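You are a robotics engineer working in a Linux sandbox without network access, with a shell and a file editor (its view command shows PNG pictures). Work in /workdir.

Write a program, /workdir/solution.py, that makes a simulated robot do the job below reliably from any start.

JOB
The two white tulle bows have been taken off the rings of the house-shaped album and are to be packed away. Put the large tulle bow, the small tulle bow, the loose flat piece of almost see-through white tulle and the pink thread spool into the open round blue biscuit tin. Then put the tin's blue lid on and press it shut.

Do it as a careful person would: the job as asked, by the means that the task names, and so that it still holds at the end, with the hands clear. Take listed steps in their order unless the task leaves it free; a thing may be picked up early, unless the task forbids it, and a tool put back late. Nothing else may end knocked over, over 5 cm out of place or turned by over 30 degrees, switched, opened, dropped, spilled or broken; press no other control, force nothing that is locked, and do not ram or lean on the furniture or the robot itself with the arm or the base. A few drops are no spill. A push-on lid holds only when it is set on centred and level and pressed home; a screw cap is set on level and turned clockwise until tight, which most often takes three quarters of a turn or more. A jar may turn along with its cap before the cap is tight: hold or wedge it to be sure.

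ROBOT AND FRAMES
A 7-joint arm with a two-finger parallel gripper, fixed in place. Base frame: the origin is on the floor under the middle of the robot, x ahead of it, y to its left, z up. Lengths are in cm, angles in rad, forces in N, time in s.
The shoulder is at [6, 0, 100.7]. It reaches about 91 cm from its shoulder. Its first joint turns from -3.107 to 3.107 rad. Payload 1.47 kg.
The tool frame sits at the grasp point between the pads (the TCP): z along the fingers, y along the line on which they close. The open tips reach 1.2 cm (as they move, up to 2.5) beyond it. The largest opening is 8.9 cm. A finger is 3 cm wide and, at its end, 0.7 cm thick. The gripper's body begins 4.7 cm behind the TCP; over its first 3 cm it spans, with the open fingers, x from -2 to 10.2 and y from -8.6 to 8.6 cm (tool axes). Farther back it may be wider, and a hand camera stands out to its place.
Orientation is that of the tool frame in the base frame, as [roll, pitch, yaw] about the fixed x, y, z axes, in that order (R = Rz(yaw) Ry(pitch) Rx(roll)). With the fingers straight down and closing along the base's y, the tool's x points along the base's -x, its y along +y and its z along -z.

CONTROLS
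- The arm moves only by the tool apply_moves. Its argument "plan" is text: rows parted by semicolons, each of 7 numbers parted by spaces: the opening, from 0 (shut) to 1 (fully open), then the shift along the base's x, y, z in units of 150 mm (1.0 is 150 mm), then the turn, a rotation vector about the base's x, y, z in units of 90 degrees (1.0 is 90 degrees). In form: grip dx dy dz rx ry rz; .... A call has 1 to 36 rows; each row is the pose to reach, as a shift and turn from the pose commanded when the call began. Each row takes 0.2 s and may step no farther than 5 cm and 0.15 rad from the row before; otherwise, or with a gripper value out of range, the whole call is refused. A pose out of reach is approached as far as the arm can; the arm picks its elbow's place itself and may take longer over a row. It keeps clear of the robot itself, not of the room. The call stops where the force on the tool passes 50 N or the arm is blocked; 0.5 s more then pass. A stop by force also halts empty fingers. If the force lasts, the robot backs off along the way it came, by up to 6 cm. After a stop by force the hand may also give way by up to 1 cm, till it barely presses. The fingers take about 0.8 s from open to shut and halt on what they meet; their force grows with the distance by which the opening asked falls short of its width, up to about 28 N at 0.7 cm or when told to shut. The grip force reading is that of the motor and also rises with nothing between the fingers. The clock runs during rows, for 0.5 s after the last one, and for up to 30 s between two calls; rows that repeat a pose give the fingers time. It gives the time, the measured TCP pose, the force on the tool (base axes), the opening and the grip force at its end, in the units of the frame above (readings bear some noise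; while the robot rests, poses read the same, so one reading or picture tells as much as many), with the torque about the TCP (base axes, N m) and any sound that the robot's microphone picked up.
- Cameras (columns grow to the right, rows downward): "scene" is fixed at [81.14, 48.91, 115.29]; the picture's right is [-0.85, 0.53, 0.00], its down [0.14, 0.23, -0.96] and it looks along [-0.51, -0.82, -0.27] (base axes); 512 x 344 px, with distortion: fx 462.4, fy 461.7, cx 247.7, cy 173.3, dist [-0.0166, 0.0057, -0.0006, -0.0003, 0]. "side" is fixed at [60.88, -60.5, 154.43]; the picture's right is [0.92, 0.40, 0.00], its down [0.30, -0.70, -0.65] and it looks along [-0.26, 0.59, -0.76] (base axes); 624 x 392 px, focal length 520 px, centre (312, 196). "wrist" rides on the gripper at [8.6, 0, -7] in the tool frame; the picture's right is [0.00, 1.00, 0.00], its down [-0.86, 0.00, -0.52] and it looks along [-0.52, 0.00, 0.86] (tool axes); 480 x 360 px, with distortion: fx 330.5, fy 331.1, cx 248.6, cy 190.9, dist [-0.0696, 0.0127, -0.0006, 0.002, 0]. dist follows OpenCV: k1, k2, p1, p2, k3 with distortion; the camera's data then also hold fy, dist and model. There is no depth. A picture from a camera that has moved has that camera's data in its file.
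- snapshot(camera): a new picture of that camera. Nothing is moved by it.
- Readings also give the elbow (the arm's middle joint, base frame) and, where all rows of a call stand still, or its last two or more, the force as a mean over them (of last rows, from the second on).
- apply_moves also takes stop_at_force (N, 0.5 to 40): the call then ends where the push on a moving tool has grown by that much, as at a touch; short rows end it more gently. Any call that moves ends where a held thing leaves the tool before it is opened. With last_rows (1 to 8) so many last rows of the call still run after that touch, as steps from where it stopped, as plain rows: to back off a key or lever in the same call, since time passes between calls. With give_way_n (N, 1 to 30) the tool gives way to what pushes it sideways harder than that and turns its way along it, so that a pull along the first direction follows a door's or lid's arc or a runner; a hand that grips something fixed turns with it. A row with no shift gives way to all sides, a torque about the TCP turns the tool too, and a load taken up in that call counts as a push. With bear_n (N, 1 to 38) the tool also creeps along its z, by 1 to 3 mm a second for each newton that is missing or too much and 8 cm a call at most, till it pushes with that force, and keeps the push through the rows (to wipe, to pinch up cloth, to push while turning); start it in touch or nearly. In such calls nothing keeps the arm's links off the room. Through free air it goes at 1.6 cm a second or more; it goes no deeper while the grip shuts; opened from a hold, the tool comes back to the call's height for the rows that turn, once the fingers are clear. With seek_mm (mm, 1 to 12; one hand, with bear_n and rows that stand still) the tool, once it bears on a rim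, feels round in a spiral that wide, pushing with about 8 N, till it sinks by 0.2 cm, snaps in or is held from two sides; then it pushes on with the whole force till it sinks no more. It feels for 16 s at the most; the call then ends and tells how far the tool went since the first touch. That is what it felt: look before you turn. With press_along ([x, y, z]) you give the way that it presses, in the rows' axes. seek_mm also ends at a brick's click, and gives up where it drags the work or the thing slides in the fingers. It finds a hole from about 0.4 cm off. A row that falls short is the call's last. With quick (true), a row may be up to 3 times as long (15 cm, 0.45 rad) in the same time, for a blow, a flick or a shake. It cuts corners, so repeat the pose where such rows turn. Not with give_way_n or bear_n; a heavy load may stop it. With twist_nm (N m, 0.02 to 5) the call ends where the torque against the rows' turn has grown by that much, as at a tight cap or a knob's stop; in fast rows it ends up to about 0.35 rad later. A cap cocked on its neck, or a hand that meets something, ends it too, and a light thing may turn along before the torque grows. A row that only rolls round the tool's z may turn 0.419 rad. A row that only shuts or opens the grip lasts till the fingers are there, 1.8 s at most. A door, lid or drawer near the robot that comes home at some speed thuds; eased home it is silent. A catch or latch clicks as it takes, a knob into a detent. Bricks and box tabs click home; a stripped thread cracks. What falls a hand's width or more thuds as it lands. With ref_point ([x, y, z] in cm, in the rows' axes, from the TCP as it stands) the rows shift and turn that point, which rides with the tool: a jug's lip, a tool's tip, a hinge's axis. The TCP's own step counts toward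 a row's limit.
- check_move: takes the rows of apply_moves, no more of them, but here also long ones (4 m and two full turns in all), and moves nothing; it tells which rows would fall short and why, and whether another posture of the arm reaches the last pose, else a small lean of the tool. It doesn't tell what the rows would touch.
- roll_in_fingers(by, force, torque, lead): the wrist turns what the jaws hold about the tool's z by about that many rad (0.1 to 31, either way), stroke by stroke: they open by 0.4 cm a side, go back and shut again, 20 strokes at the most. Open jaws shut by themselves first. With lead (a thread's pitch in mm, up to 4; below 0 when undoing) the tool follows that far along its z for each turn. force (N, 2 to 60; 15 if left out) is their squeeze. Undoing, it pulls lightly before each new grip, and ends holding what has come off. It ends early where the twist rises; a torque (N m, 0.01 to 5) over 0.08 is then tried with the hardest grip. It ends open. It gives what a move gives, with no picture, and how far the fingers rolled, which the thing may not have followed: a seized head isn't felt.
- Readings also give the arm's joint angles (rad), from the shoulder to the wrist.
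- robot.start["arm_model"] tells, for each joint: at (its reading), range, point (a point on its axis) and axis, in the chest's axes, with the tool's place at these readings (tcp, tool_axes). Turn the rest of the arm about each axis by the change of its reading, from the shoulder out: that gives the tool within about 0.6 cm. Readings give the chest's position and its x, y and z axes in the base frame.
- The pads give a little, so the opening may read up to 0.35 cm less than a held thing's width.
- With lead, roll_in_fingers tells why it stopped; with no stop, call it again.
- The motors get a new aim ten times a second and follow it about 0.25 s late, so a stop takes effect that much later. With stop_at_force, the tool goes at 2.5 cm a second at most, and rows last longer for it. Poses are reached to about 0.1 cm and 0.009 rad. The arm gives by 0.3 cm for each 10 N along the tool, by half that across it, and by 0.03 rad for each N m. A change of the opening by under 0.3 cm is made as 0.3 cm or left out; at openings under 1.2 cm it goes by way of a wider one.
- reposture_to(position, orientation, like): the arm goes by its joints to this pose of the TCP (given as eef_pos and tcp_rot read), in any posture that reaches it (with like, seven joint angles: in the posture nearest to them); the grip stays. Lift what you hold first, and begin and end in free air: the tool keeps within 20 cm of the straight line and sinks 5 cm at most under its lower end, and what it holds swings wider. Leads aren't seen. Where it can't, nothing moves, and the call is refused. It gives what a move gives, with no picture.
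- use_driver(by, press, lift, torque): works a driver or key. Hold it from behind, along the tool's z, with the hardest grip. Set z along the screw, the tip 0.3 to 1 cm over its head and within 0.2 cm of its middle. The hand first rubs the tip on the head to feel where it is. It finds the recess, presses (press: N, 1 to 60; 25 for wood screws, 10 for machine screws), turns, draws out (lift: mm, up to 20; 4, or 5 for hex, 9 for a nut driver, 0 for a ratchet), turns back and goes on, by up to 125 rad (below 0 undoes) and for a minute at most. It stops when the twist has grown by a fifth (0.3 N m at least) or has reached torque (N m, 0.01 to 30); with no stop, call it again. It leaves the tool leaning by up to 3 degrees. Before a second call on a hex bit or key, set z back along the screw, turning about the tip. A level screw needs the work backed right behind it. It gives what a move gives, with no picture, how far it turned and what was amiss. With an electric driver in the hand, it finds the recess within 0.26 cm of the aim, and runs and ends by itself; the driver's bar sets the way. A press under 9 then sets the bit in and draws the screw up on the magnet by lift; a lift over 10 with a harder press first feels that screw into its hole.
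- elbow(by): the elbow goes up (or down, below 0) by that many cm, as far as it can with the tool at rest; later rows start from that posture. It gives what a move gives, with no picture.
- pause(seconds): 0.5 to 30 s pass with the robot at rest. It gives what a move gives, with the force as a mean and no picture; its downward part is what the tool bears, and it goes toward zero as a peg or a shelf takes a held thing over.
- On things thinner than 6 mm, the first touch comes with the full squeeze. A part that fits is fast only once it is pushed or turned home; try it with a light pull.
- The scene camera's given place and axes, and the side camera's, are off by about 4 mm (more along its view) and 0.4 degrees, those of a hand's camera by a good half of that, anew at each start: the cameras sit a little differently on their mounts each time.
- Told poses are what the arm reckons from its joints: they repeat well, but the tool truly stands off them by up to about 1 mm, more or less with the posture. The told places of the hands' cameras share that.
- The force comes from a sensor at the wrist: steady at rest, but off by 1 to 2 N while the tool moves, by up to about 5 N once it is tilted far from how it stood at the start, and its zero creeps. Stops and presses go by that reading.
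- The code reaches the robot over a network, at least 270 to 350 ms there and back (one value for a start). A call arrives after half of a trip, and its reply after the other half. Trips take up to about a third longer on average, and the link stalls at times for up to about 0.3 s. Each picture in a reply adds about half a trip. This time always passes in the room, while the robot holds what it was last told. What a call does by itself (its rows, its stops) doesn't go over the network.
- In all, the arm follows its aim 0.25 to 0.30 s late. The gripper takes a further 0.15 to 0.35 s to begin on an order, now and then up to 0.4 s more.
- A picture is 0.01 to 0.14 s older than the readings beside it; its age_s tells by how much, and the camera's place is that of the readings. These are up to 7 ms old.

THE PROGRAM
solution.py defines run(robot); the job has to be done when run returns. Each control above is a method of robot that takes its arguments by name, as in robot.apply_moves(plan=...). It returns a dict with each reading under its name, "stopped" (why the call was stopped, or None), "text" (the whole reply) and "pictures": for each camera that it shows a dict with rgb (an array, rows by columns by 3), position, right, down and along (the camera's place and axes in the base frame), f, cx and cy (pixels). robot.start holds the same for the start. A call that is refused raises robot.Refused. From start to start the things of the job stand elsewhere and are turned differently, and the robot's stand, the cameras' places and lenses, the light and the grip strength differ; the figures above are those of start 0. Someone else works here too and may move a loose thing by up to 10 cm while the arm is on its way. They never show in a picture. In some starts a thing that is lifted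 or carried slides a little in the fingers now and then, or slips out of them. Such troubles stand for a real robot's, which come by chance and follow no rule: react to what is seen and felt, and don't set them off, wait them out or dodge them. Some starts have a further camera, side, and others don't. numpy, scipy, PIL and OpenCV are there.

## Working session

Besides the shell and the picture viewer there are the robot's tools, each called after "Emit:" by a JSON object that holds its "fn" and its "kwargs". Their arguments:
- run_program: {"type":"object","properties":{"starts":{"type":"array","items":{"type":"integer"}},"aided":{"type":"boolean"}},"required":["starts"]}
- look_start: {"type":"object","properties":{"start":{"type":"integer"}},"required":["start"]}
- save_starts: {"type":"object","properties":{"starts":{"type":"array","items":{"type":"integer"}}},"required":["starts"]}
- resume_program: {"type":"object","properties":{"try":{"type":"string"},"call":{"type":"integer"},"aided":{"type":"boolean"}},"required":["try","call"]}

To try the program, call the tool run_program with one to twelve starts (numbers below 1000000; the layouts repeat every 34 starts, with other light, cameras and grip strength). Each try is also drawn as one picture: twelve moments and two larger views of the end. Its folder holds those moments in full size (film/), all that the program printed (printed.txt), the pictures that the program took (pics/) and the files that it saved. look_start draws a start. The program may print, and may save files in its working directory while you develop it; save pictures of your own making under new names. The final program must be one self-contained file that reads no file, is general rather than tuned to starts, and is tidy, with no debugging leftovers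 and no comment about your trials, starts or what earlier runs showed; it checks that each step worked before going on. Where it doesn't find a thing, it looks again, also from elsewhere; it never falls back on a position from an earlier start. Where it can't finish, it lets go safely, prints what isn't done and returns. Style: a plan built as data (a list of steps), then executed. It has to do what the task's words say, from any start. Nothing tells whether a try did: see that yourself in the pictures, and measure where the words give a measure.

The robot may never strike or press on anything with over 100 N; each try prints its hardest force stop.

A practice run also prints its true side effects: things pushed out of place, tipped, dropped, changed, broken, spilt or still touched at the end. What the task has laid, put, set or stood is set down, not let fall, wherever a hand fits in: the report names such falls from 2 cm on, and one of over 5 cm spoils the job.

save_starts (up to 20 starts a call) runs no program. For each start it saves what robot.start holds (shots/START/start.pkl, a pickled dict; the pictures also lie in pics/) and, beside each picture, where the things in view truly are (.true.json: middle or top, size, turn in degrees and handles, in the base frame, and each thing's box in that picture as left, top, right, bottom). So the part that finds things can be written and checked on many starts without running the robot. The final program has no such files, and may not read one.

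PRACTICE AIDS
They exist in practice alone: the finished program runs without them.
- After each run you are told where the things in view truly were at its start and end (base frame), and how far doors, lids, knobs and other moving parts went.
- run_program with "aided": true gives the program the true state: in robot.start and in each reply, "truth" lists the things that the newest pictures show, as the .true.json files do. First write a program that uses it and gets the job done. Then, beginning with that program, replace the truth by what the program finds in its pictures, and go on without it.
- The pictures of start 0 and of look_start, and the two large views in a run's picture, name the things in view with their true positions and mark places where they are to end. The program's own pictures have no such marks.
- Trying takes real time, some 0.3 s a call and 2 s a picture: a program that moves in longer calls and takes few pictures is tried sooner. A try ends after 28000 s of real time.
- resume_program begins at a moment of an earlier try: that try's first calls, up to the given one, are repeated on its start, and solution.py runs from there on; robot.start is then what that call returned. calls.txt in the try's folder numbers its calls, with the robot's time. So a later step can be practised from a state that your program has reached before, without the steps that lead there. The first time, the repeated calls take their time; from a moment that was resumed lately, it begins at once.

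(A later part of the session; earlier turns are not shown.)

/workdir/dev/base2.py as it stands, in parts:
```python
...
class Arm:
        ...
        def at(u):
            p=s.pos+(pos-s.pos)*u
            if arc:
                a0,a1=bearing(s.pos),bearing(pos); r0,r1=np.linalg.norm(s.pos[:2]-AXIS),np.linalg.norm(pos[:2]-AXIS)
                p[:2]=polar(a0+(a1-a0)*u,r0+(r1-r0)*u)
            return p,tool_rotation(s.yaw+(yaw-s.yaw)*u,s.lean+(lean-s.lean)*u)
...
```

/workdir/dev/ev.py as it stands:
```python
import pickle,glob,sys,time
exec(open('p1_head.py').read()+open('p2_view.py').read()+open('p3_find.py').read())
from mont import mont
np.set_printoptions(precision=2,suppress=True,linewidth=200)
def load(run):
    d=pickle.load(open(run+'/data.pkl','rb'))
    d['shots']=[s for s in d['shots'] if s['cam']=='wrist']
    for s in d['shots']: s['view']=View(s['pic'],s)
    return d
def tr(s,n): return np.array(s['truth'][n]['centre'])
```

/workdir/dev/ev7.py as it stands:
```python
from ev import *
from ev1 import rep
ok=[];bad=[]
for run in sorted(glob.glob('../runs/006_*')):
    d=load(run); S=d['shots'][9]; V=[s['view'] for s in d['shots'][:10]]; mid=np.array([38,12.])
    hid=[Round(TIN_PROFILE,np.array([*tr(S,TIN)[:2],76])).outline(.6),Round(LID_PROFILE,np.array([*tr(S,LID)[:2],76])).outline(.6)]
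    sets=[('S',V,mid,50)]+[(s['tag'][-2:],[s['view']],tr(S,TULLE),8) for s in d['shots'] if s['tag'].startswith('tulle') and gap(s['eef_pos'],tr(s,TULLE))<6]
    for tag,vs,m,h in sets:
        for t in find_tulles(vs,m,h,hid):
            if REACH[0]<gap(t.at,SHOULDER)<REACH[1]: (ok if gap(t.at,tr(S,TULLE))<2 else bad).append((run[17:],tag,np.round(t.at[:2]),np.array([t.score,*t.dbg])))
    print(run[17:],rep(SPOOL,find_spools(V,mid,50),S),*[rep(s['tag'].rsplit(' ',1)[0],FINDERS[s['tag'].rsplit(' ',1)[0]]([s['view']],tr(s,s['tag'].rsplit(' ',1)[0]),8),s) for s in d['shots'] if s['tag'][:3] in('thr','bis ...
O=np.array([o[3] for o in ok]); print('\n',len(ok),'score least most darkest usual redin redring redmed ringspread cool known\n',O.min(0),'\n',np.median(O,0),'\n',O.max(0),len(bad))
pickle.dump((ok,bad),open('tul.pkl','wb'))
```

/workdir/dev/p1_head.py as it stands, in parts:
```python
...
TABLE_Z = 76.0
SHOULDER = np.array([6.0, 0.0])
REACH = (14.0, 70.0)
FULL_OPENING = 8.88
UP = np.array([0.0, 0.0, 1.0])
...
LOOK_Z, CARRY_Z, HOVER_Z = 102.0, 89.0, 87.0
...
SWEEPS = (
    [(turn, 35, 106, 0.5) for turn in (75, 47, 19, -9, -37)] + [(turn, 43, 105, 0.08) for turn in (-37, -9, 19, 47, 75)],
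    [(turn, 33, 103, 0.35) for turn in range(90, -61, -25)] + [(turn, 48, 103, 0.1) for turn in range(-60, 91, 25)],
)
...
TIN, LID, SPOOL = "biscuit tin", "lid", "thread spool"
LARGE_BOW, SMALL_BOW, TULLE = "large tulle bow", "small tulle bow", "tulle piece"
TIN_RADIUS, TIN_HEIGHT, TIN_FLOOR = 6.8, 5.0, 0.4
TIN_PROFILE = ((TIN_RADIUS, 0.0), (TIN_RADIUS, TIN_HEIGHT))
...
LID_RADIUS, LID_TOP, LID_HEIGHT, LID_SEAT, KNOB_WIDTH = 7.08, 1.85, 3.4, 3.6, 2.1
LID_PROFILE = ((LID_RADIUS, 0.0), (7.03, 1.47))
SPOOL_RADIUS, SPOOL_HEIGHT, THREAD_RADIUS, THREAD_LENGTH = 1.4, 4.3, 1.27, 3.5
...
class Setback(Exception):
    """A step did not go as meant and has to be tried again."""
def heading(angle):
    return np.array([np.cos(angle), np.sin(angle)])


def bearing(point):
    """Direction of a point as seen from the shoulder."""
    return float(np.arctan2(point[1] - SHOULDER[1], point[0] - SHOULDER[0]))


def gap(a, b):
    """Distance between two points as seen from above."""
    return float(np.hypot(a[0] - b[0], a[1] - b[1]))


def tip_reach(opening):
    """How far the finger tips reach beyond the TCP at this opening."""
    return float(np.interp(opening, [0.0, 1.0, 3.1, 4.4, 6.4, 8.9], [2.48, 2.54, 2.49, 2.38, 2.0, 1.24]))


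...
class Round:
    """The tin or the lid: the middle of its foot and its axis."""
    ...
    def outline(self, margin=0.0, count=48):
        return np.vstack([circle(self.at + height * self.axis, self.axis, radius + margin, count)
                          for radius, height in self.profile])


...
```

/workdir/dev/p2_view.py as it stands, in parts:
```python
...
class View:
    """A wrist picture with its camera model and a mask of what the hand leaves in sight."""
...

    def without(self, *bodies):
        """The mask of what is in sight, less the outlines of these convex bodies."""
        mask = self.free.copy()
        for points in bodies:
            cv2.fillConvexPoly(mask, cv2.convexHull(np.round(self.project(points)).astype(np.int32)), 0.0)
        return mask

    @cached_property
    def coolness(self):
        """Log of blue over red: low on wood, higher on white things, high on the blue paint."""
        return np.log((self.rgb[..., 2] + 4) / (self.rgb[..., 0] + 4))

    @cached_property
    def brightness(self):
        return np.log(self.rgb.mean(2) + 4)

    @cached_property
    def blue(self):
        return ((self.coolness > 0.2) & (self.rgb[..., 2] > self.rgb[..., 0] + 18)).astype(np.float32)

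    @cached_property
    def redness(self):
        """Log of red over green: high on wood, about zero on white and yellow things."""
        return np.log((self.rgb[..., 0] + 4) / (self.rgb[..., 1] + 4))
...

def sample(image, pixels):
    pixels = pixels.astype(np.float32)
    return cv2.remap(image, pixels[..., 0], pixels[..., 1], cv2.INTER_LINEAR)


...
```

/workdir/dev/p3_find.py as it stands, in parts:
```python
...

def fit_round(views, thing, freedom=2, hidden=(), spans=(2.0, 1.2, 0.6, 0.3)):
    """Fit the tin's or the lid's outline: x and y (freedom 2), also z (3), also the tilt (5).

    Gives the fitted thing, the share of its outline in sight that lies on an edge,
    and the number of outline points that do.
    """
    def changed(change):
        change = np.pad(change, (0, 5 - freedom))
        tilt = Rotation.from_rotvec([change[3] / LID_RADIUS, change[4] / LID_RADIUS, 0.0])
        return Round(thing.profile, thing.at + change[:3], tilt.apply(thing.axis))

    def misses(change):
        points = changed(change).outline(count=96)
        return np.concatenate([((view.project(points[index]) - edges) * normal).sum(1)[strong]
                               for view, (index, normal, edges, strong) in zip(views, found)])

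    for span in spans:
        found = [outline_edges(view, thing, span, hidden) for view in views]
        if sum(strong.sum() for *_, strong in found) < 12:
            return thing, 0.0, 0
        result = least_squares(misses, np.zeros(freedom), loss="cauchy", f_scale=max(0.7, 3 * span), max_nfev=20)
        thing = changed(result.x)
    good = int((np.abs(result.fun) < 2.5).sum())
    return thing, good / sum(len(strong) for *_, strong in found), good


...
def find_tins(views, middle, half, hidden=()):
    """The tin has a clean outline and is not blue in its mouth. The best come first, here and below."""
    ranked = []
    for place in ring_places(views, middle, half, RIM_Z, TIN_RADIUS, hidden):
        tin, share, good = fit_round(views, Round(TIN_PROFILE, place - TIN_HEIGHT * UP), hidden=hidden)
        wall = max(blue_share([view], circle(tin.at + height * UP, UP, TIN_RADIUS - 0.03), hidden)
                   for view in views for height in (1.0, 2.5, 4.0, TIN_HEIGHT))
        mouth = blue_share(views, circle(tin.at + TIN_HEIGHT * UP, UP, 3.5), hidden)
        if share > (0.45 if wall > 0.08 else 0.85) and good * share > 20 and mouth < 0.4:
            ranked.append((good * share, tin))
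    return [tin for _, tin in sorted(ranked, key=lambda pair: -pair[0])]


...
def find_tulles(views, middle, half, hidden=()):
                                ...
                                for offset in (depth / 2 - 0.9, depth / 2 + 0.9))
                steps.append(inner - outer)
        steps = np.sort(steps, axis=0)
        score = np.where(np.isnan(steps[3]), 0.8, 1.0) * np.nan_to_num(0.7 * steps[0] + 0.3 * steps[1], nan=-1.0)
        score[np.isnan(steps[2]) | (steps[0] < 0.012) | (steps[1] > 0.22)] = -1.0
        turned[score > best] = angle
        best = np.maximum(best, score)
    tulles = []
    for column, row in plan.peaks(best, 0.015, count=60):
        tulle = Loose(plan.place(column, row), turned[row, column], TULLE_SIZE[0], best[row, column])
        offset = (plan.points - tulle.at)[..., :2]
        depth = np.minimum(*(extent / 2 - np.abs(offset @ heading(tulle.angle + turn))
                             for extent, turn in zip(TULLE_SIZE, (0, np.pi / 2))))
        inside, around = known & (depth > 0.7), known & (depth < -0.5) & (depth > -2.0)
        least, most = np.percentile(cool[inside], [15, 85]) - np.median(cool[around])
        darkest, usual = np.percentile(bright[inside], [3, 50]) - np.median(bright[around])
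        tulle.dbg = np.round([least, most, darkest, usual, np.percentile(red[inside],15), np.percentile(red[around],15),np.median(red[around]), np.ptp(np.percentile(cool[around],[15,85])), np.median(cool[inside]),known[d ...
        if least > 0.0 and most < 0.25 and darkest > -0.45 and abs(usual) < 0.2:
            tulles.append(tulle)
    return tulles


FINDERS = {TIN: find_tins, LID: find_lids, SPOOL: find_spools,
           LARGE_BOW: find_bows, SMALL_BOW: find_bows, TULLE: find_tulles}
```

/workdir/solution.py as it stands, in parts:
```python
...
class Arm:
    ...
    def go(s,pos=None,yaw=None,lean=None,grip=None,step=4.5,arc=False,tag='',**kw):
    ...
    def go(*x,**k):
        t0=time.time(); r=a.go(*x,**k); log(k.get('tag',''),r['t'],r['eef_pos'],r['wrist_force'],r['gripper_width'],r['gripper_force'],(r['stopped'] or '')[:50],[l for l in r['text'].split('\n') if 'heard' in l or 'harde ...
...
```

View /workdir/dev/m.png

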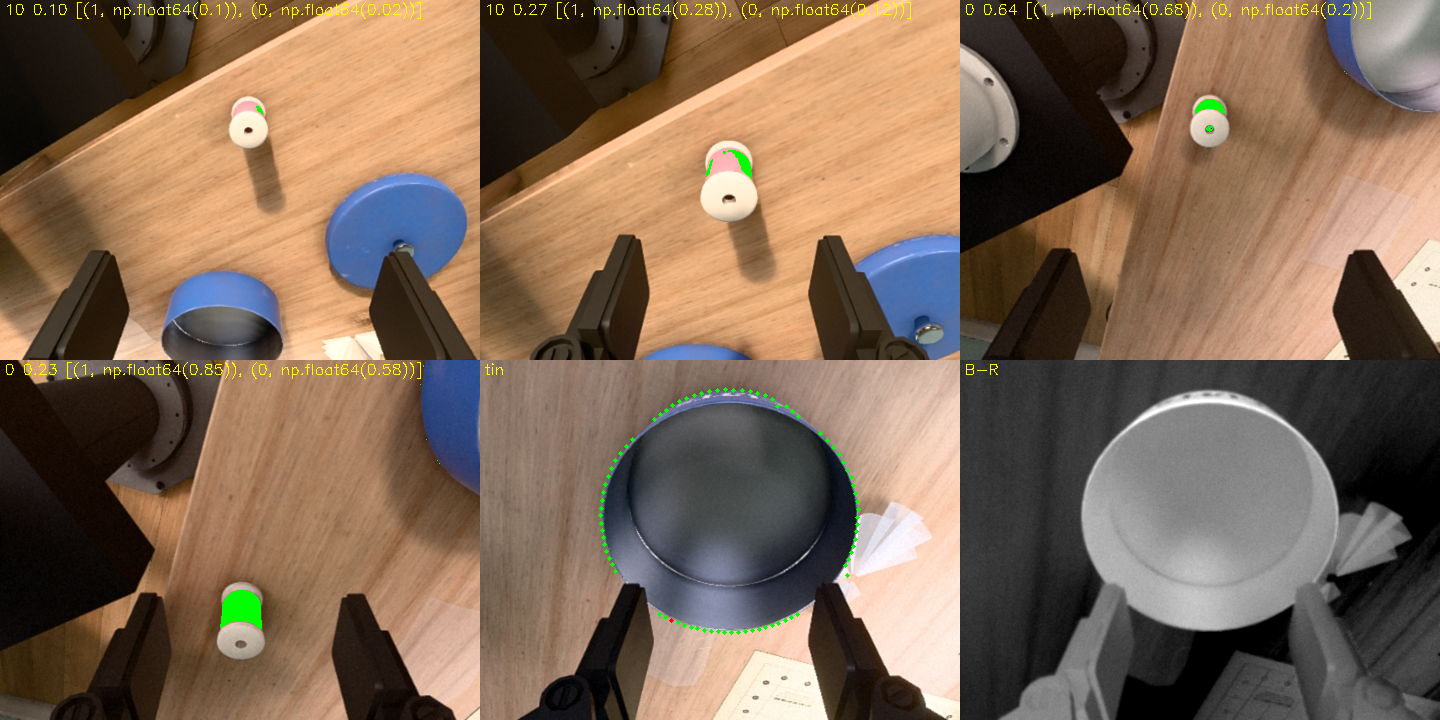

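```bash
cd /workdir/dev; python - <<'E'
s=open('p2_view.py').read()
a=s.index('    @cached_property\n    def pink'); b=s.index('def sample')
s=s[:a]+'''    @cached_property
    def pink(self):
        """Pink lacks green; wood and white things don't, whatever the colour of the light."""
        magenta = cv2.GaussianBlur(2 * self.redness + self.coolness, (0, 0), 0.7)
        mask = (magenta > np.median(magenta) + 0.22) & (self.coolness < -0.1) & (self.rgb[..., 0] > 40)
        return (mask * self.free).astype(np.uint8)


'''+s[b:]
open('p2_view.py','w').write(s)
s=open('p3_find.py').read()
s=s.replace("place - TIN_HEIGHT * UP), hidden=hidden)","place - TIN_HEIGHT * UP), 3, hidden)").replace("and good * share > 20 and mouth < 0.4:","and good * share > 20 and mouth < 0.4 and abs(tin.at[2] - TABLE_Z) < 1.3:")
s=s.replace("def fit_round(views, thing, freedom=2, hidden","def fit_round(views, thing, freedom, hidden")
a=s.index('        inside, around = known & (depth > 0.7)'); b=s.index('            tulles.append')
s=s[:a]+'''        near = known & (depth > -2.0)
        inside, around = near & (depth > 0.7), near & (depth < -0.5)
        if near.sum() < 0.7 * (depth > -2.0).sum():
            continue
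        least, most = np.percentile(cool[inside], [15, 85]) - np.median(cool[around])
        darkest = np.percentile(bright[near], 4) - np.median(bright[near])
        woody = min(np.percentile(red[inside], 15), np.percentile(red[around], 15)) > 0.06
        tulle.dbg = np.round([least, most, darkest], 2)
        if woody and 0.015 < least and most < 0.22 and darkest > -0.6:
'''+s[b:]
s=s.replace("best, 0.015, count=60)","best, 0.025, count=60)")
open('p3_find.py','w').write(s)
E
python ev7.py;  python - <<'E'
import pickle,numpy as np
np.set_printoptions(precision=2,suppress=True,linewidth=200)
ok,bad=pickle.load(open('/workdir/dev/tul.pkl','rb'))
for b in bad: print(*b)
print([(o[0],o[1],round(o[3][0],3)) for o in ok if o[3][0]<.065])
E
```

```text
0 ok0.2:0.78 ok0.1:0.79 ok1.7:0.89 ok0.1 ok0.1 || 10 ok0.2:0.81 ok0.2:0.74 ok0.2:0.86 ok0.1 ok0.1 ok0.2 ok0.2 || 11 ok0.3:0.87 ok0.4:0.78 ok0.3:0.85 ok0.3 ok0.3 ok0.3 || 15 ok0.2:0.75 ok0.1:0.75 ok0.2:0.81 ok0.3 ok0.2 ok0.2 || 22 ok0.2:0.82 ok0.3:0.75 ok0.3:0.81 ok0.2 ok0.2 ok0.2 || 26 ok0.3:0.72 ok0.2:0.77 ok0.2:0.84 ok0.4 ok0.4 || 27 ok0.3:0.7 ok0.3:0.75 ok0.3:0.81 ok0.1 ok0.2 ok0.1 || 29 ok0.2:0.73 ok0.1:0.78 ok0.3:0.85 ok0.1 ok0.1 ok0.1 ok0.1 || 31 ok0.4:0.54 ok0.3:0.8 ok0.2:0.86 ok0.4 ok0.4 || 4 ok0.1:0.73 ok0.2:0.75 ok0.1:0.81 ok0.3 ok0.3 ok0.3 ok0.3 || 6 ok0.3:0.86 NONE NONE ok0.5 ok0.5 || 9 ok0.3:0.66 NONE NONE ok0.5 ok0.4 ok0.6 ok0.4 || 
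 34 score least most darkest usual redin redring redmed ringspread cool known
 [ 0.04  0.03  0.08 -0.48] 
 [ 0.08  0.07  0.11 -0.28] 
 [ 0.09  0.09  0.15 -0.22] 16
0 S [-4. 46.] [ 0.05  0.02  0.13 -0.19]
0 S [ 3. 55.] [ 0.05  0.08  0.14 -0.21]
0 S [37. 31.] [ 0.04  0.03  0.2  -0.26]
0 S [11. 17.] [ 0.04  0.02  0.09 -0.2 ]
10 S [12. 17.] [ 0.09  0.05  0.14 -0.49]
10 ow [42. -8.] [ 0.03  0.02  0.13 -0.29]
11 S [11. 46.] [ 0.04  0.04  0.15 -0.5 ]
15 S [11. 17.] [ 0.07  0.05  0.15 -0.28]
15 S [12. 60.] [ 0.04  0.02  0.09 -0.54]
22 S [-18.  29.] [ 0.09  0.09  0.2  -0.42]
22 S [-10.  30.] [ 0.08  0.07  0.16 -0.34]
26 S [11. 18.] [ 0.07  0.06  0.18 -0.41]
26 S [11. 62.] [ 0.05  0.02  0.07 -0.37]
27 S [11. 47.] [ 0.04  0.03  0.13 -0.46]
6 S [11. 47.] [ 0.04  0.03  0.15 -0.51]
9 S [  1. -20.] [ 0.06  0.02  0.2  -0.39]
[('0', 'S', np.float64(0.063)), ('0', 'gh', np.float64(0.056)), ('0', 'ow', np.float64(0.062)), ('4', 'S', np.float64(0.062)), ('4', 'ow', np.float64(0.064)), ('9', 'S', np.float64(0.042)), ('9', 'ow', np.float64(0.063))]
```

```bash
cd /workdir/dev; sed -i '/tulle.dbg/d' p3_find.py; cat > p4_arm.py <<'E'
# ---------------------------------------------------------------- the arm

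def tool_rotation(yaw, lean=0.0):
    """Fingers down, closing across heading(yaw), the camera behind; a lean swings the tips toward the camera."""
    return Rotation.from_euler("z", yaw) * Rotation.from_euler("y", lean + np.pi)


def polar(angle, distance):
    return SHOULDER + distance * heading(angle)


def side_yaw(point):
    """The yaw in the middle of the wrist's range at this place: the camera stands out sideways."""
    return bearing(point) - np.pi / 2


class Arm:
    """Moves to poses in the base frame, and keeps the last reading and the last sound of the lid's catch."""

    def __init__(self, robot):
        self.robot, self.reading = robot, robot.start
        self.opening, self.latched = FULL_OPENING, False

    @property
    def position(self):
        return np.array(self.reading["eef_pos"], float)

    @property
    def rotation(self):
        return Rotation.from_euler("xyz", self.reading["tcp_rot"])

    @property
    def yaw(self):
        closing, middle = self.rotation.as_matrix()[:, 1], side_yaw(self.position)
        return middle + (np.arctan2(-closing[0], closing[1]) - middle + np.pi) % (2 * np.pi) - np.pi

    @property
    def lean(self):
        return float(np.arcsin(self.rotation.as_matrix()[2, 0]))

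    @property
    def width(self):
        return self.reading["gripper_width"]

    def note(self, reading):
        self.reading = reading
        for line in re.findall(r"heard:.*", reading["text"]):
            for sound in re.findall(r"snap|pop", line):
                self.latched = sound == "snap"
        return reading["stopped"]

    def send(self, poses, **options):
        """Run through these poses in one call; gives the reason for a stop, if any."""
        start, back = self.position, self.rotation.inv()
        rows = [[self.opening / FULL_OPENING, *(position - start) / 15, *(rotation * back).as_rotvec() / (np.pi / 2)]
                for position, rotation in poses]
        plan = "; ".join(" ".join(f"{value:.5f}" for value in row) for row in rows)
        return self.note(self.robot.apply_moves(plan=plan, **options))

    def path(self, goal, yaw, lean, step, arc):
        """Evenly spaced poses up to the goal, on a straight line or on an arc round the shoulder."""
        start = np.array([*self.position, self.yaw, self.lean])
        end = np.array([*goal, yaw, lean])
        length = np.linalg.norm(end[:3] - start[:3])
        if arc:
            start[:2], end[:2] = ([bearing(pose), gap(pose, SHOULDER)] for pose in (start, end))
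            length = np.hypot(np.linalg.norm(end[1:3] - start[1:3]), max(start[1], end[1]) * (end[0] - start[0]))
        count = int(max(length / step, np.linalg.norm(end[3:] - start[3:]) / 0.135)) + 1
        return [(np.array([*(polar(a, b) if arc else (a, b)), z]), tool_rotation(turn, tip))
                for a, b, z, turn, tip in np.linspace(start, end, count + 1)[1:]]

    def move(self, goal, yaw=None, lean=0.0, step=4.5, arc=False, within=0.6, **options):
        """Go to a pose through free air; a stop or a pose that can't be reached is a setback."""
        yaw = self.yaw if yaw is None else yaw
        for _ in range(3):
            stopped = self.send(self.path(goal, yaw, lean, step, arc)[:36], **options)
            if stopped:
                raise Setback(stopped)
            miss = np.linalg.norm(self.position - goal) + 8 * np.hypot(self.yaw - yaw, self.lean - lean)
            if miss < within:
                return
        if miss > within + 0.5:
            raise Setback(f"the arm can't reach {np.round(goal)}")

    def rise(self, z, step=3.0):
        if self.position[2] < z - 0.5:
            self.move([*self.position[:2], z], lean=self.lean, step=step, within=1.5)

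    def travel(self, point, z, yaw, lean=0.0, **options):
        """Rise if need be, swing over to the place, and sink to z."""
        cruise = max(z, CARRY_Z)
        self.rise(cruise)
        cruise = max(cruise, min(self.position[2], LOOK_Z))
        self.move([*point[:2], cruise], yaw, lean, arc=True, **options)
        if z < cruise - 0.3:
            self.move([*point[:2], z], yaw, lean, **options)

    def touch(self, goal, force, lean=0.0):
        """Go slowly toward the goal until the push has grown by force; tells whether it did."""
        stopped = self.send(self.path(goal, self.yaw, lean, 0.5, False)[:36], stop_at_force=force)
        if stopped and "force on the tool" not in stopped:
            raise Setback(stopped)
        return bool(stopped)

    def grip(self, opening, rows=1, **options):
        """Stay in place and drive the fingers to this opening."""
        self.opening = opening
        return self.send([(self.position, self.rotation)] * rows, **options)

    def look(self):
        return View(self.robot.snapshot(camera="wrist")["pictures"]["wrist"], self.reading)

    def unfold(self):
        """Take the elbow-up posture that all later moves start from."""
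        orientation = tool_rotation(0.35 - np.pi / 2).as_euler("xyz")
        self.note(self.robot.reposture_to(position=[*polar(0.35, 36.0), 110.0], orientation=list(orientation),
                                          like=[0.35, -0.2, 0.0, 1.8, 0.0, 1.5, -np.pi / 2]))


E
cat > p5_job.py <<'E'
# ---------------------------------------------------------------- the job

class Job:
    """The steps of the job, and what is known of the things."""

    def __init__(self, robot):
        self.robot, self.arm = robot, Arm(robot)
        self.known = {}
        self.taken_from = {}
        self.sweeps = {}
        self.held = None
        self.packing_yaw = None

    # Looking

    def look_at(self, point, ahead=0.0):
        """A picture from high up, with the point (or a place that far ahead of it) in the clear middle."""
        distance = gap(point, SHOULDER)
        yaw = bearing(point) - np.interp(distance, [32, 45], [np.pi / 2, 0.25])
        place = point[:2] + (ahead - 4.0) * heading(yaw)
        self.arm.travel(polar(bearing(place), np.clip(gap(place, SHOULDER), 24, 54)), LOOK_Z, yaw)
        return self.arm.look()

    def look_around(self, point):
        return [self.look_at(point, ahead) for ahead in (-7.0, 7.0)]

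    def sweep(self, number):
        if number not in self.sweeps:
            views = []
            self.arm.rise(LOOK_Z)
            for turn, distance, z, lean in SWEEPS[number]:
                turn = np.radians(turn)
                self.arm.move([*polar(turn, distance), z], turn - 0.25, lean, arc=True, within=3.0)
                views.append(self.arm.look())
            self.sweeps[number] = views
        return self.sweeps[number]

    def sightings(self, name, views, middle, radius):
        """What looks like this thing within the radius and within reach, and isn't known to be another."""
        covers = () if name in (TIN, LID) else (TIN,) if name == SPOOL else (TIN, LID)
        hidden = [self.known[other].outline(0.3) for other in covers if other in self.known]
        others = [thing for other, thing in self.known.items()
                  if other != name and FINDERS[other] is FINDERS[name] and other not in self.taken_from]
        return [thing for thing in FINDERS[name](views, middle, radius, hidden)
                if gap(thing.at, middle) < radius and REACH[0] < gap(thing.at, SHOULDER) < REACH[1]
                and all(gap(thing.at, other.at) > 4.0 for other in others)]

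    def search(self, name, views, middle, radius):
        """Find a thing in these pictures, and believe it only if a further picture shows it there too."""
        for guess in self.sightings(name, views, middle, radius)[:5]:
            for thing in self.sightings(name, [self.look_at(guess.at)], guess.at, 3.5):
                self.known[name] = thing
                return thing
        return None

    def locate(self, name):
        """Look round where a thing last was, then over the whole table, then over it from other places."""
        if name in self.known:
            place = self.known[name].at
            if self.search(name, self.look_around(place), place, 20.0):
                return self.known[name]
        for number in range(len(SWEEPS)):
            if self.search(name, self.sweep(number), polar(0.3, 25.0), 68.0):
                return self.known[name]
        raise Setback(f"the {name} is not to be seen")

    def hover(self, name, pose):
        """Go to pose(thing) over a thing, until two looks in a row agree on where it is."""
        for _ in range(4):
            before = self.known[name]
            self.arm.travel(*pose(before))
            close = self.sightings(name, [self.arm.look()], before.at, 4.0 if name in CLOTHS else 12.0)
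            thing = self.known[name] = close[0] if close else self.locate(name)
            if gap(thing.at, before.at) < 1.2:
                if not close:
                    self.arm.travel(*pose(thing))
                return thing
        raise Setback(f"the {name} doesn't stay in one place")

    # Taking and letting go

    def grasp_yaw(self, name, opening, closing=None):
        """The yaw at which the hand keeps clear of its neighbours and, if it can, closes in the given direction."""
        at = self.known[name].at

        def cost(yaw):
            total = 0.02 * (yaw - side_yaw(at)) ** 2
            total += 0.3 * max(0.0, 23.0 - gap(at[:2] - 10.0 * heading(yaw), SHOULDER))
            if closing is not None:
                total += np.cos(yaw - closing) ** 2
            for other, radius, flare in ((TIN, TIN_RADIUS, 3.0), (LID, LID_RADIUS, 1.0), (SPOOL, SPOOL_RADIUS, 3.0)):
                if other != name and other in self.known:
                    offset = (self.known[other].at - at)[:2]
                    beyond = np.abs([offset @ heading(yaw), offset @ heading(yaw + np.pi / 2)]) - [1.8, opening / 2 + flare]
                    total += max(0.0, radius + 0.7 - np.linalg.norm(np.maximum(beyond, 0.0)))
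            return total

        return min(bearing(at) - np.linspace(0.15, 2.6, 50), key=cost)

    def holds(self):
        least, most = {SPOOL: (2.1, 4.6), LID: (1.5, 2.7)}.get(self.held, (0.03, 2.5))
        return self.held is not None and least < self.arm.width < most

    def lift(self, name):
        """Lift what the fingers have just shut on, and make sure that it has come along."""
        self.held = name
        if not self.holds():
            raise Setback(f"the fingers missed the {name}")
        self.taken_from[name] = self.arm.position
        self.arm.rise(CARRY_Z, step=2.0)
        if not self.holds():
            raise Setback(f"the {name} slipped out of the fingers")

    def take_cloth(self, name, opening=5.0):
        """Set the finger tips on the table to either side of the cloth's middle and pinch it up."""
        arm = self.arm
        arm.opening = opening
        cloth = self.hover(name, lambda cloth: (cloth.at, HOVER_Z + 1, self.grasp_yaw(name, opening, cloth.angle)))
        table = TABLE_Z + tip_reach(opening)
        arm.move([*cloth.at[:2], table + 1.2], self.grasp_yaw(name, opening, cloth.angle), step=2.0, stop_at_force=10)
        if not arm.touch([*cloth.at[:2], table - 1.2], 3.0):
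            raise Setback(f"the fingers felt no table under the {name}")
        arm.grip(0.0, rows=3, bear_n=4.0)
        self.lift(name)

    def take_spool(self):
        arm = self.arm
        arm.opening = 5.4

        def pose(spool):
            return spool.at, HOVER_Z, self.grasp_yaw(SPOOL, arm.opening, None if spool.upright else spool.angle + np.pi / 2)

        spool = self.hover(SPOOL, pose)
        tips = TABLE_Z + (1.7 if spool.upright else 0.3)
        arm.move([*spool.at[:2], tips + tip_reach(2 * SPOOL_RADIUS)], pose(spool)[2], step=2.0, stop_at_force=6)
        arm.grip(0.0)
        self.lift(SPOOL)

    def take_lid(self):
        """Take the lid by its knob, with the tool along the lid's axis and the tips just over its top."""
        arm = self.arm
        arm.opening = 4.8

        def grasp(lid):
            slope = np.arctan2(lid.axis[1], lid.axis[0]) + np.pi / 2 if lid.tilt > 0.06 else None
            yaw = self.grasp_yaw(LID, arm.opening, slope)
            lean = 0.0 if slope is None else np.arcsin(lid.axis[:2] @ heading(yaw))
            foot = lid.at if slope is not None or lid.at[2] > TABLE_Z + 1 else np.array([*lid.at[:2], TABLE_Z])
            return foot + (LID_TOP + 0.1 + tip_reach(KNOB_WIDTH)) * lid.axis, yaw, lean

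        def pose(lid):
            knob, yaw, lean = grasp(lid)
            above = knob + 6.5 * lid.axis
            return above, above[2], yaw, lean

        arm.move(*grasp(self.hover(LID, pose)), step=2.0, within=0.3, stop_at_force=8)
        arm.grip(0.0)
        self.lift(LID)

    def release(self):
        """Open in place, no wider than need be, and only then rise."""
        self.arm.grip({SPOOL: self.arm.width + 1.2, LID: 4.4}.get(self.held, 3.5))
        self.held = None
        self.arm.rise(CARRY_Z + 3)

    def set_down(self, place):
        """Lower what is held onto the table at this place and let go."""
        self.arm.travel(place, CARRY_Z, side_yaw(place))
        self.arm.touch([*place[:2], TABLE_Z + 1.5], 4.0)
        self.known[self.held].at = np.array([*place[:2], TABLE_Z])
        self.release()

    def recover(self):
        """After a setback: put back what is still held, note where a lost thing fell, and clear the view."""
        arm = self.arm
        if self.holds() and self.held in self.taken_from:
            self.set_down(self.taken_from[self.held])
        elif self.held:
            self.known[self.held].at = np.array([*arm.position[:2], TABLE_Z])
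            self.release()
        arm.rise(CARRY_Z + 3)
        arm.opening = FULL_OPENING
        self.sweeps.clear()

    # The steps

    def find_things(self):
        self.arm.unfold()
        self.known.clear()
        for name in FINDERS:
            self.locate(name)
        bows = sorted((self.known[LARGE_BOW], self.known[SMALL_BOW]), key=lambda bow: -bow.length)
        self.known[LARGE_BOW], self.known[SMALL_BOW] = bows
        self.packing_yaw = side_yaw(self.known[TIN].at)
        self.sweeps.clear()

    def put_in_tin(self, name, slot):
        """Set the held thing down in the tin, slot cm from its middle along the packing direction."""
        arm = self.arm
        tin = self.hover(TIN, lambda tin: (tin.at, CARRY_Z, self.packing_yaw))
        kept = self.holds()
        place = tin.at[:2] + slot * heading(self.packing_yaw)
        floor = TABLE_Z + TIN_FLOOR
        if name == SPOOL:
            standing = self.taken_from[name][2] + TIN_FLOOR
            arm.move([*place, CARRY_Z - 2], self.packing_yaw, within=0.3)
            arm.touch([*place, standing - 1.0], 4.0)
            if arm.position[2] > standing + 1.5:
                raise Setback("the spool met something on its way into the tin")
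        else:
            low = floor + tip_reach(0.0) + 0.4
            arm.move([*tin.at[:2], low + 1.2], self.packing_yaw, step=2.0, stop_at_force=10)
            arm.move([*place, low], self.packing_yaw, within=1.0)
        self.known[name].at = np.array([*place, floor])
        self.release()
        if not kept:
            raise Setback(f"the {name} may have slipped out of the fingers")

    def is_packed(self, name, *elsewhere):
        """A thing is packed if it left the fingers over the tin and is not to be seen outside it."""
        self.arm.opening = FULL_OPENING
        middle = self.known[TIN].at
        views = self.look_around(middle)
        tins = self.sightings(TIN, views, middle, 12.0)
        tin = self.known[TIN] = tins[0] if tins else self.locate(TIN)
        if gap(self.known[name].at, middle) > TIN_RADIUS + 2.0 or self.search(name, views, tin.at, 20.0):
            return False
        return not any(self.search(name, self.look_around(place), place, 20.0) for place in elsewhere)

    def pack(self, name, slot):
        if name in self.taken_from and self.is_packed(name, self.taken_from[name]):
            return
        if name == SPOOL:
            self.take_spool()
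        else:
            self.take_cloth(name)
        self.put_in_tin(name, slot)
        if not self.is_packed(name):
            raise Setback(f"the {name} lies outside the tin")

    def lid_is_on(self, lid):
        tin = self.known[TIN]
        return gap(lid.at, tin.at) < 0.8 and lid.at[2] - tin.at[2] < LID_SEAT + 0.6 and lid.tilt < 0.05

    def lid_offset(self, tin):
        """From the held lid to its seat. Tin and lid are measured at one yaw, so the camera's error cancels."""
        arm = self.arm
        arm.travel(tin.at[:2] + 2.5 * heading(self.packing_yaw), CARRY_Z + 1, self.packing_yaw, within=0.3)
        view = arm.look()
        guess = Round(LID_PROFILE, arm.position - (LID_TOP + 0.1 + tip_reach(KNOB_WIDTH)) * UP)
        lid, share, _ = fit_round([view], guess, 5, spans=(1.0, 0.6, 0.3))
        if not self.holds() or share < 0.6 or lid.tilt > 0.06:
            raise Setback("the lid doesn't sit square in the fingers")
        seen, share, _ = fit_round([view], tin, 2, [lid.outline(0.15)], (0.6, 0.3))
        if share < 0.5 or gap(seen.at, tin.at) > 0.5:
            raise Setback("the tin is no longer where it was")
        return tin.at + LID_SEAT * UP - lid.at

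    def seat_lid(self, seat):
        """Lower the lid to the TCP position seat; where it lands on the rim, shift it the way the torque tells."""
        arm = self.arm
        for _ in range(5):
            arm.move(seat + 2.2 * UP, self.packing_yaw, step=2.0, within=0.15)
            before = np.array(arm.reading["moment"][:2])
            arm.touch(seat - 0.8 * UP, 8.0)
            if arm.position[2] < seat[2] + 0.6:
                return
            arm.grip(0.0, rows=3, bear_n=6.0)
            if arm.position[2] < seat[2] + 0.6:
                return
            torque = np.array(arm.reading["moment"][:2]) - before
            contact = np.array([-torque[1], torque[0], 0.0])
            seat = seat + 0.2 * contact / max(np.linalg.norm(contact), 1e-3)
            arm.rise(seat[2] + 2.7, step=0.7)
        raise Setback("the lid keeps landing on the rim")

    def put_lid_on(self):
        arm = self.arm
        if LID in self.taken_from:
            lid = self.locate(LID)
            if self.lid_is_on(lid):
                return
            if lid.at[2] > TABLE_Z + 1 or lid.tilt > 0.06:
                home = self.taken_from[LID]
                self.take_lid()
                self.taken_from[LID] = home
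                self.set_down(home)
        arm.opening = FULL_OPENING
        tin = self.hover(TIN, lambda tin: (tin.at[:2] - heading(self.packing_yaw), CARRY_Z + 1, self.packing_yaw))
        self.take_lid()
        offset = self.lid_offset(tin)
        self.seat_lid(arm.position + offset)
        arm.grip(0.0, rows=5, bear_n=25.0)
        self.known[LID].at = tin.at + LID_SEAT * UP
        self.release()

    def press_lid_shut(self):
        """Press on the knob with the shut fingers until the lid has snapped home, and look at it."""
        arm = self.arm

        def look():
            arm.opening = FULL_OPENING
            return self.hover(LID, lambda lid: (lid.at, CARRY_Z + 3, self.packing_yaw))

        lid = look()
        if not self.lid_is_on(lid):
            self.put_lid_on()
            lid = look()
        top = TABLE_Z + LID_SEAT + LID_HEIGHT + tip_reach(0.0)
        arm.grip(0.0)
        arm.move([*lid.at[:2], top + 2.0], self.packing_yaw)
        if not arm.touch([*lid.at[:2], top - 1.0], 5.0):
            raise Setback("the fingers missed the lid's knob")
        arm.grip(0.0, rows=8, bear_n=30.0 if arm.latched else 38.0)
        if not arm.latched:
            arm.send(arm.path(arm.position - 0.3 * UP, arm.yaw, 0.0, 0.05, False))
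        arm.rise(CARRY_Z + 3)
        if not (self.lid_is_on(look()) and arm.latched):
            raise Setback("the lid has not snapped shut")

    def clear_hand(self):
        self.arm.opening = FULL_OPENING
        self.arm.rise(LOOK_Z)


# Each step: what it is to achieve, the method that does and checks it, and that method's arguments.
PLAN = [
    ("find the things", Job.find_things, ()),
    ("put the large tulle bow into the tin", Job.pack, (LARGE_BOW, 3.0)),
    ("put the small tulle bow into the tin", Job.pack, (SMALL_BOW, 2.2)),
    ("put the tulle piece into the tin", Job.pack, (TULLE, -1.5)),
    ("put the thread spool into the tin", Job.pack, (SPOOL, -3.3)),
    ("put the lid on", Job.put_lid_on, ()),
    ("press the lid shut", Job.press_lid_shut, ()),
    ("take the hand clear", Job.clear_hand, ()),
]
TRIES = 5


def carry_out(job, aim, action, arguments):
    """Try a step a few times, letting go safely after each setback; tells whether it worked."""
    for _ in range(TRIES):
        try:
            action(job, *arguments)
            return True
        except (Setback, job.robot.Refused) as setback:
            print(f"Setback ({aim}): {setback}")
        for _ in range(3):
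            try:
                job.recover()
                break
            except (Setback, job.robot.Refused) as setback:
                print(f"Setback (let go safely): {setback}")
    return False


def run(robot):
    job = Job(robot)
    for number, step in enumerate(PLAN):
        if not carry_out(job, *step):
            print("Not done: " + "; ".join(aim for aim, *_ in PLAN[number:]) + ".")
            return
    print("Done: both bows, the tulle and the spool are in the tin, and its lid is pressed shut.")
E
sed -i 's/^TIN_RADIUS, TIN_HEIGHT, TIN_FLOOR/CLOTHS = (LARGE_BOW, SMALL_BOW, TULLE)\n&/' p1_head.py
cat > harness.py <<'E'


# ======== development harness (not part of the final program)
import pickle as _pickle, time as _time, traceback as _tb, inspect as _inspect
_run = run
class _Rob:
    def __init__(s, robot):
        s.r = robot; s.start = robot.start; s.Refused = robot.Refused; s.last = robot.start; s.truth = {}; s.shots = []; s.n = 0
        s.f = open('log.txt', 'w'); s.take(robot.start); s.t0 = _time.time()
    def take(s, r):
        for t in r.get('truth', []) or []: s.truth[t['name']] = t
    def log(s, *x): print(*x, file=s.f, flush=True)
    def where(s): return '/'.join(f.function for f in _inspect.stack(0)[::-1] if f.function in _NAMES)
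    def __getattr__(s, name):
        def call(**k):
            r = getattr(s.r, name)(**k); s.n += 1; s.take(r); w = s.where()
            if name == 'snapshot':
                s.shots.append(dict(tag=w, n=s.n, cam=k['camera'], pic=r['pictures'][k['camera']], truth=dict(s.truth), t=s.last['t'], **{q: s.last[q] for q in ('eef_pos', 'tcp_rot', 'gripper_width')}))
                s.log(s.n, w, 'SNAP', len(s.shots) - 1)
            else:
                s.last = r
                extra = [l[:110] for l in r['text'].split('\n') if 'heard' in l or 'hardest' in l or 'reach' in l]
                s.log(s.n, w, r['t'], r['eef_pos'], 'F', r['wrist_force'], 'M', r['moment'][:2], 'w', r['gripper_width'], {q: v for q, v in k.items() if q in ('bear_n', 'stop_at_force')} or '', (r['stopped'] or '')[:150], extra or '', round(_time.time() - s.t0))
            return r
        return call
_NAMES = {n for c in (Job, Arm) for n in vars(c)} - {'send', 'note', 'look', 'move', '__init__'}
def run(robot):
    rob = _Rob(robot); global _ROB; _ROB = rob
    def show():
        c = rob.truth.get(TIN)
        if not c: return
        c = np.array([*c['centre'][:2], 0])
        for n in FINDERS:
            t = rob.truth.get(n)
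            if t and 'own_corners' in t: rob.log('   T', n, np.round(t['centre'] - c, 1), 'top', t['top_z'], 'r', np.round(np.linalg.norm((t['own_corners'] - c)[:, :2], axis=1), 1), 'z', np.array(t['own_corners'])[:, 2])
            elif t: rob.log('   T', n, np.round(t['centre'] - (0 if n == TIN else c), 1), t.get('tilt'), t.get('foot_top_z'))
    inner = carry_out
    def wrapped(job, aim, *a):
        ok = inner(job, aim, *a); rob.log('== STEP', aim, ok, {n[:5]: np.round(t.at, 2).tolist() for n, t in job.known.items()}); show(); return ok
    globals()['carry_out'] = wrapped
    globals()['print'] = lambda *x, **k: (_print(*x, **k), k or rob.log('!!', *x))
    try: _run(rob)
    except Exception: _print(_tb.format_exc()[-900:]); rob.log('!!', _tb.format_exc())
    _pickle.dump(dict(shots=rob.shots), open('data.pkl', 'wb'))
import builtins as _b; _print = _b.print
E
cat > build.sh <<'E'
#!/bin/sh
# build.sh [extra files...]
cd /workdir/dev; cat p1_head.py p2_view.py p3_find.py p4_arm.py p5_job.py "$@" > ../solution.py; python -m py_compile ../solution.py && wc -l ../solution.py
E
chmod +x build.sh; tail -c 200 p2_view.py | cat -A | tail -4; ./build.sh harness.py; python - <<'E'
import pickle
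d=pickle.load(open('/workdir/runs/007_start6/data.pkl','rb'))
print([l[4] for l in d['log'] if l[0]=='seat'][0])
E
```

```text
            yield column, row$
            cv2.circle(score, (int(column), int(row)), int(apart / self.cell), -np.inf, -1)$
$
$
993 ../solution.py
t: 110.8
eef_pos: [25.39, 16.26, 84.16]
tcp_rot: [-3.142, -0.004, 2.271]
wrist_force: [-0.2, 0.1, 1.3]
moment: [-0.07, 0.02, 0.0]
gripper_width: 2.07
gripper_force: 28.2
joint angles: [0.784, -0.581, -0.105, 2.953, -0.077, 0.77, -1.518]
elbow: [-1.9, -8.69, 128.11]
joints allow a turn about the tool's z of: [4.712, -2.269]
chest position: [-0.01, 0.0, 100.69]
chest axes: [[1.0, 0.0, 0.0], [0.0, 1.0, 0.0], [0.0, 0.0, 1.0]]
stopped in row 8: the force on the tool changed by as much as was asked; the commanded pose now lies on the row's line, as far along as the tool got
```

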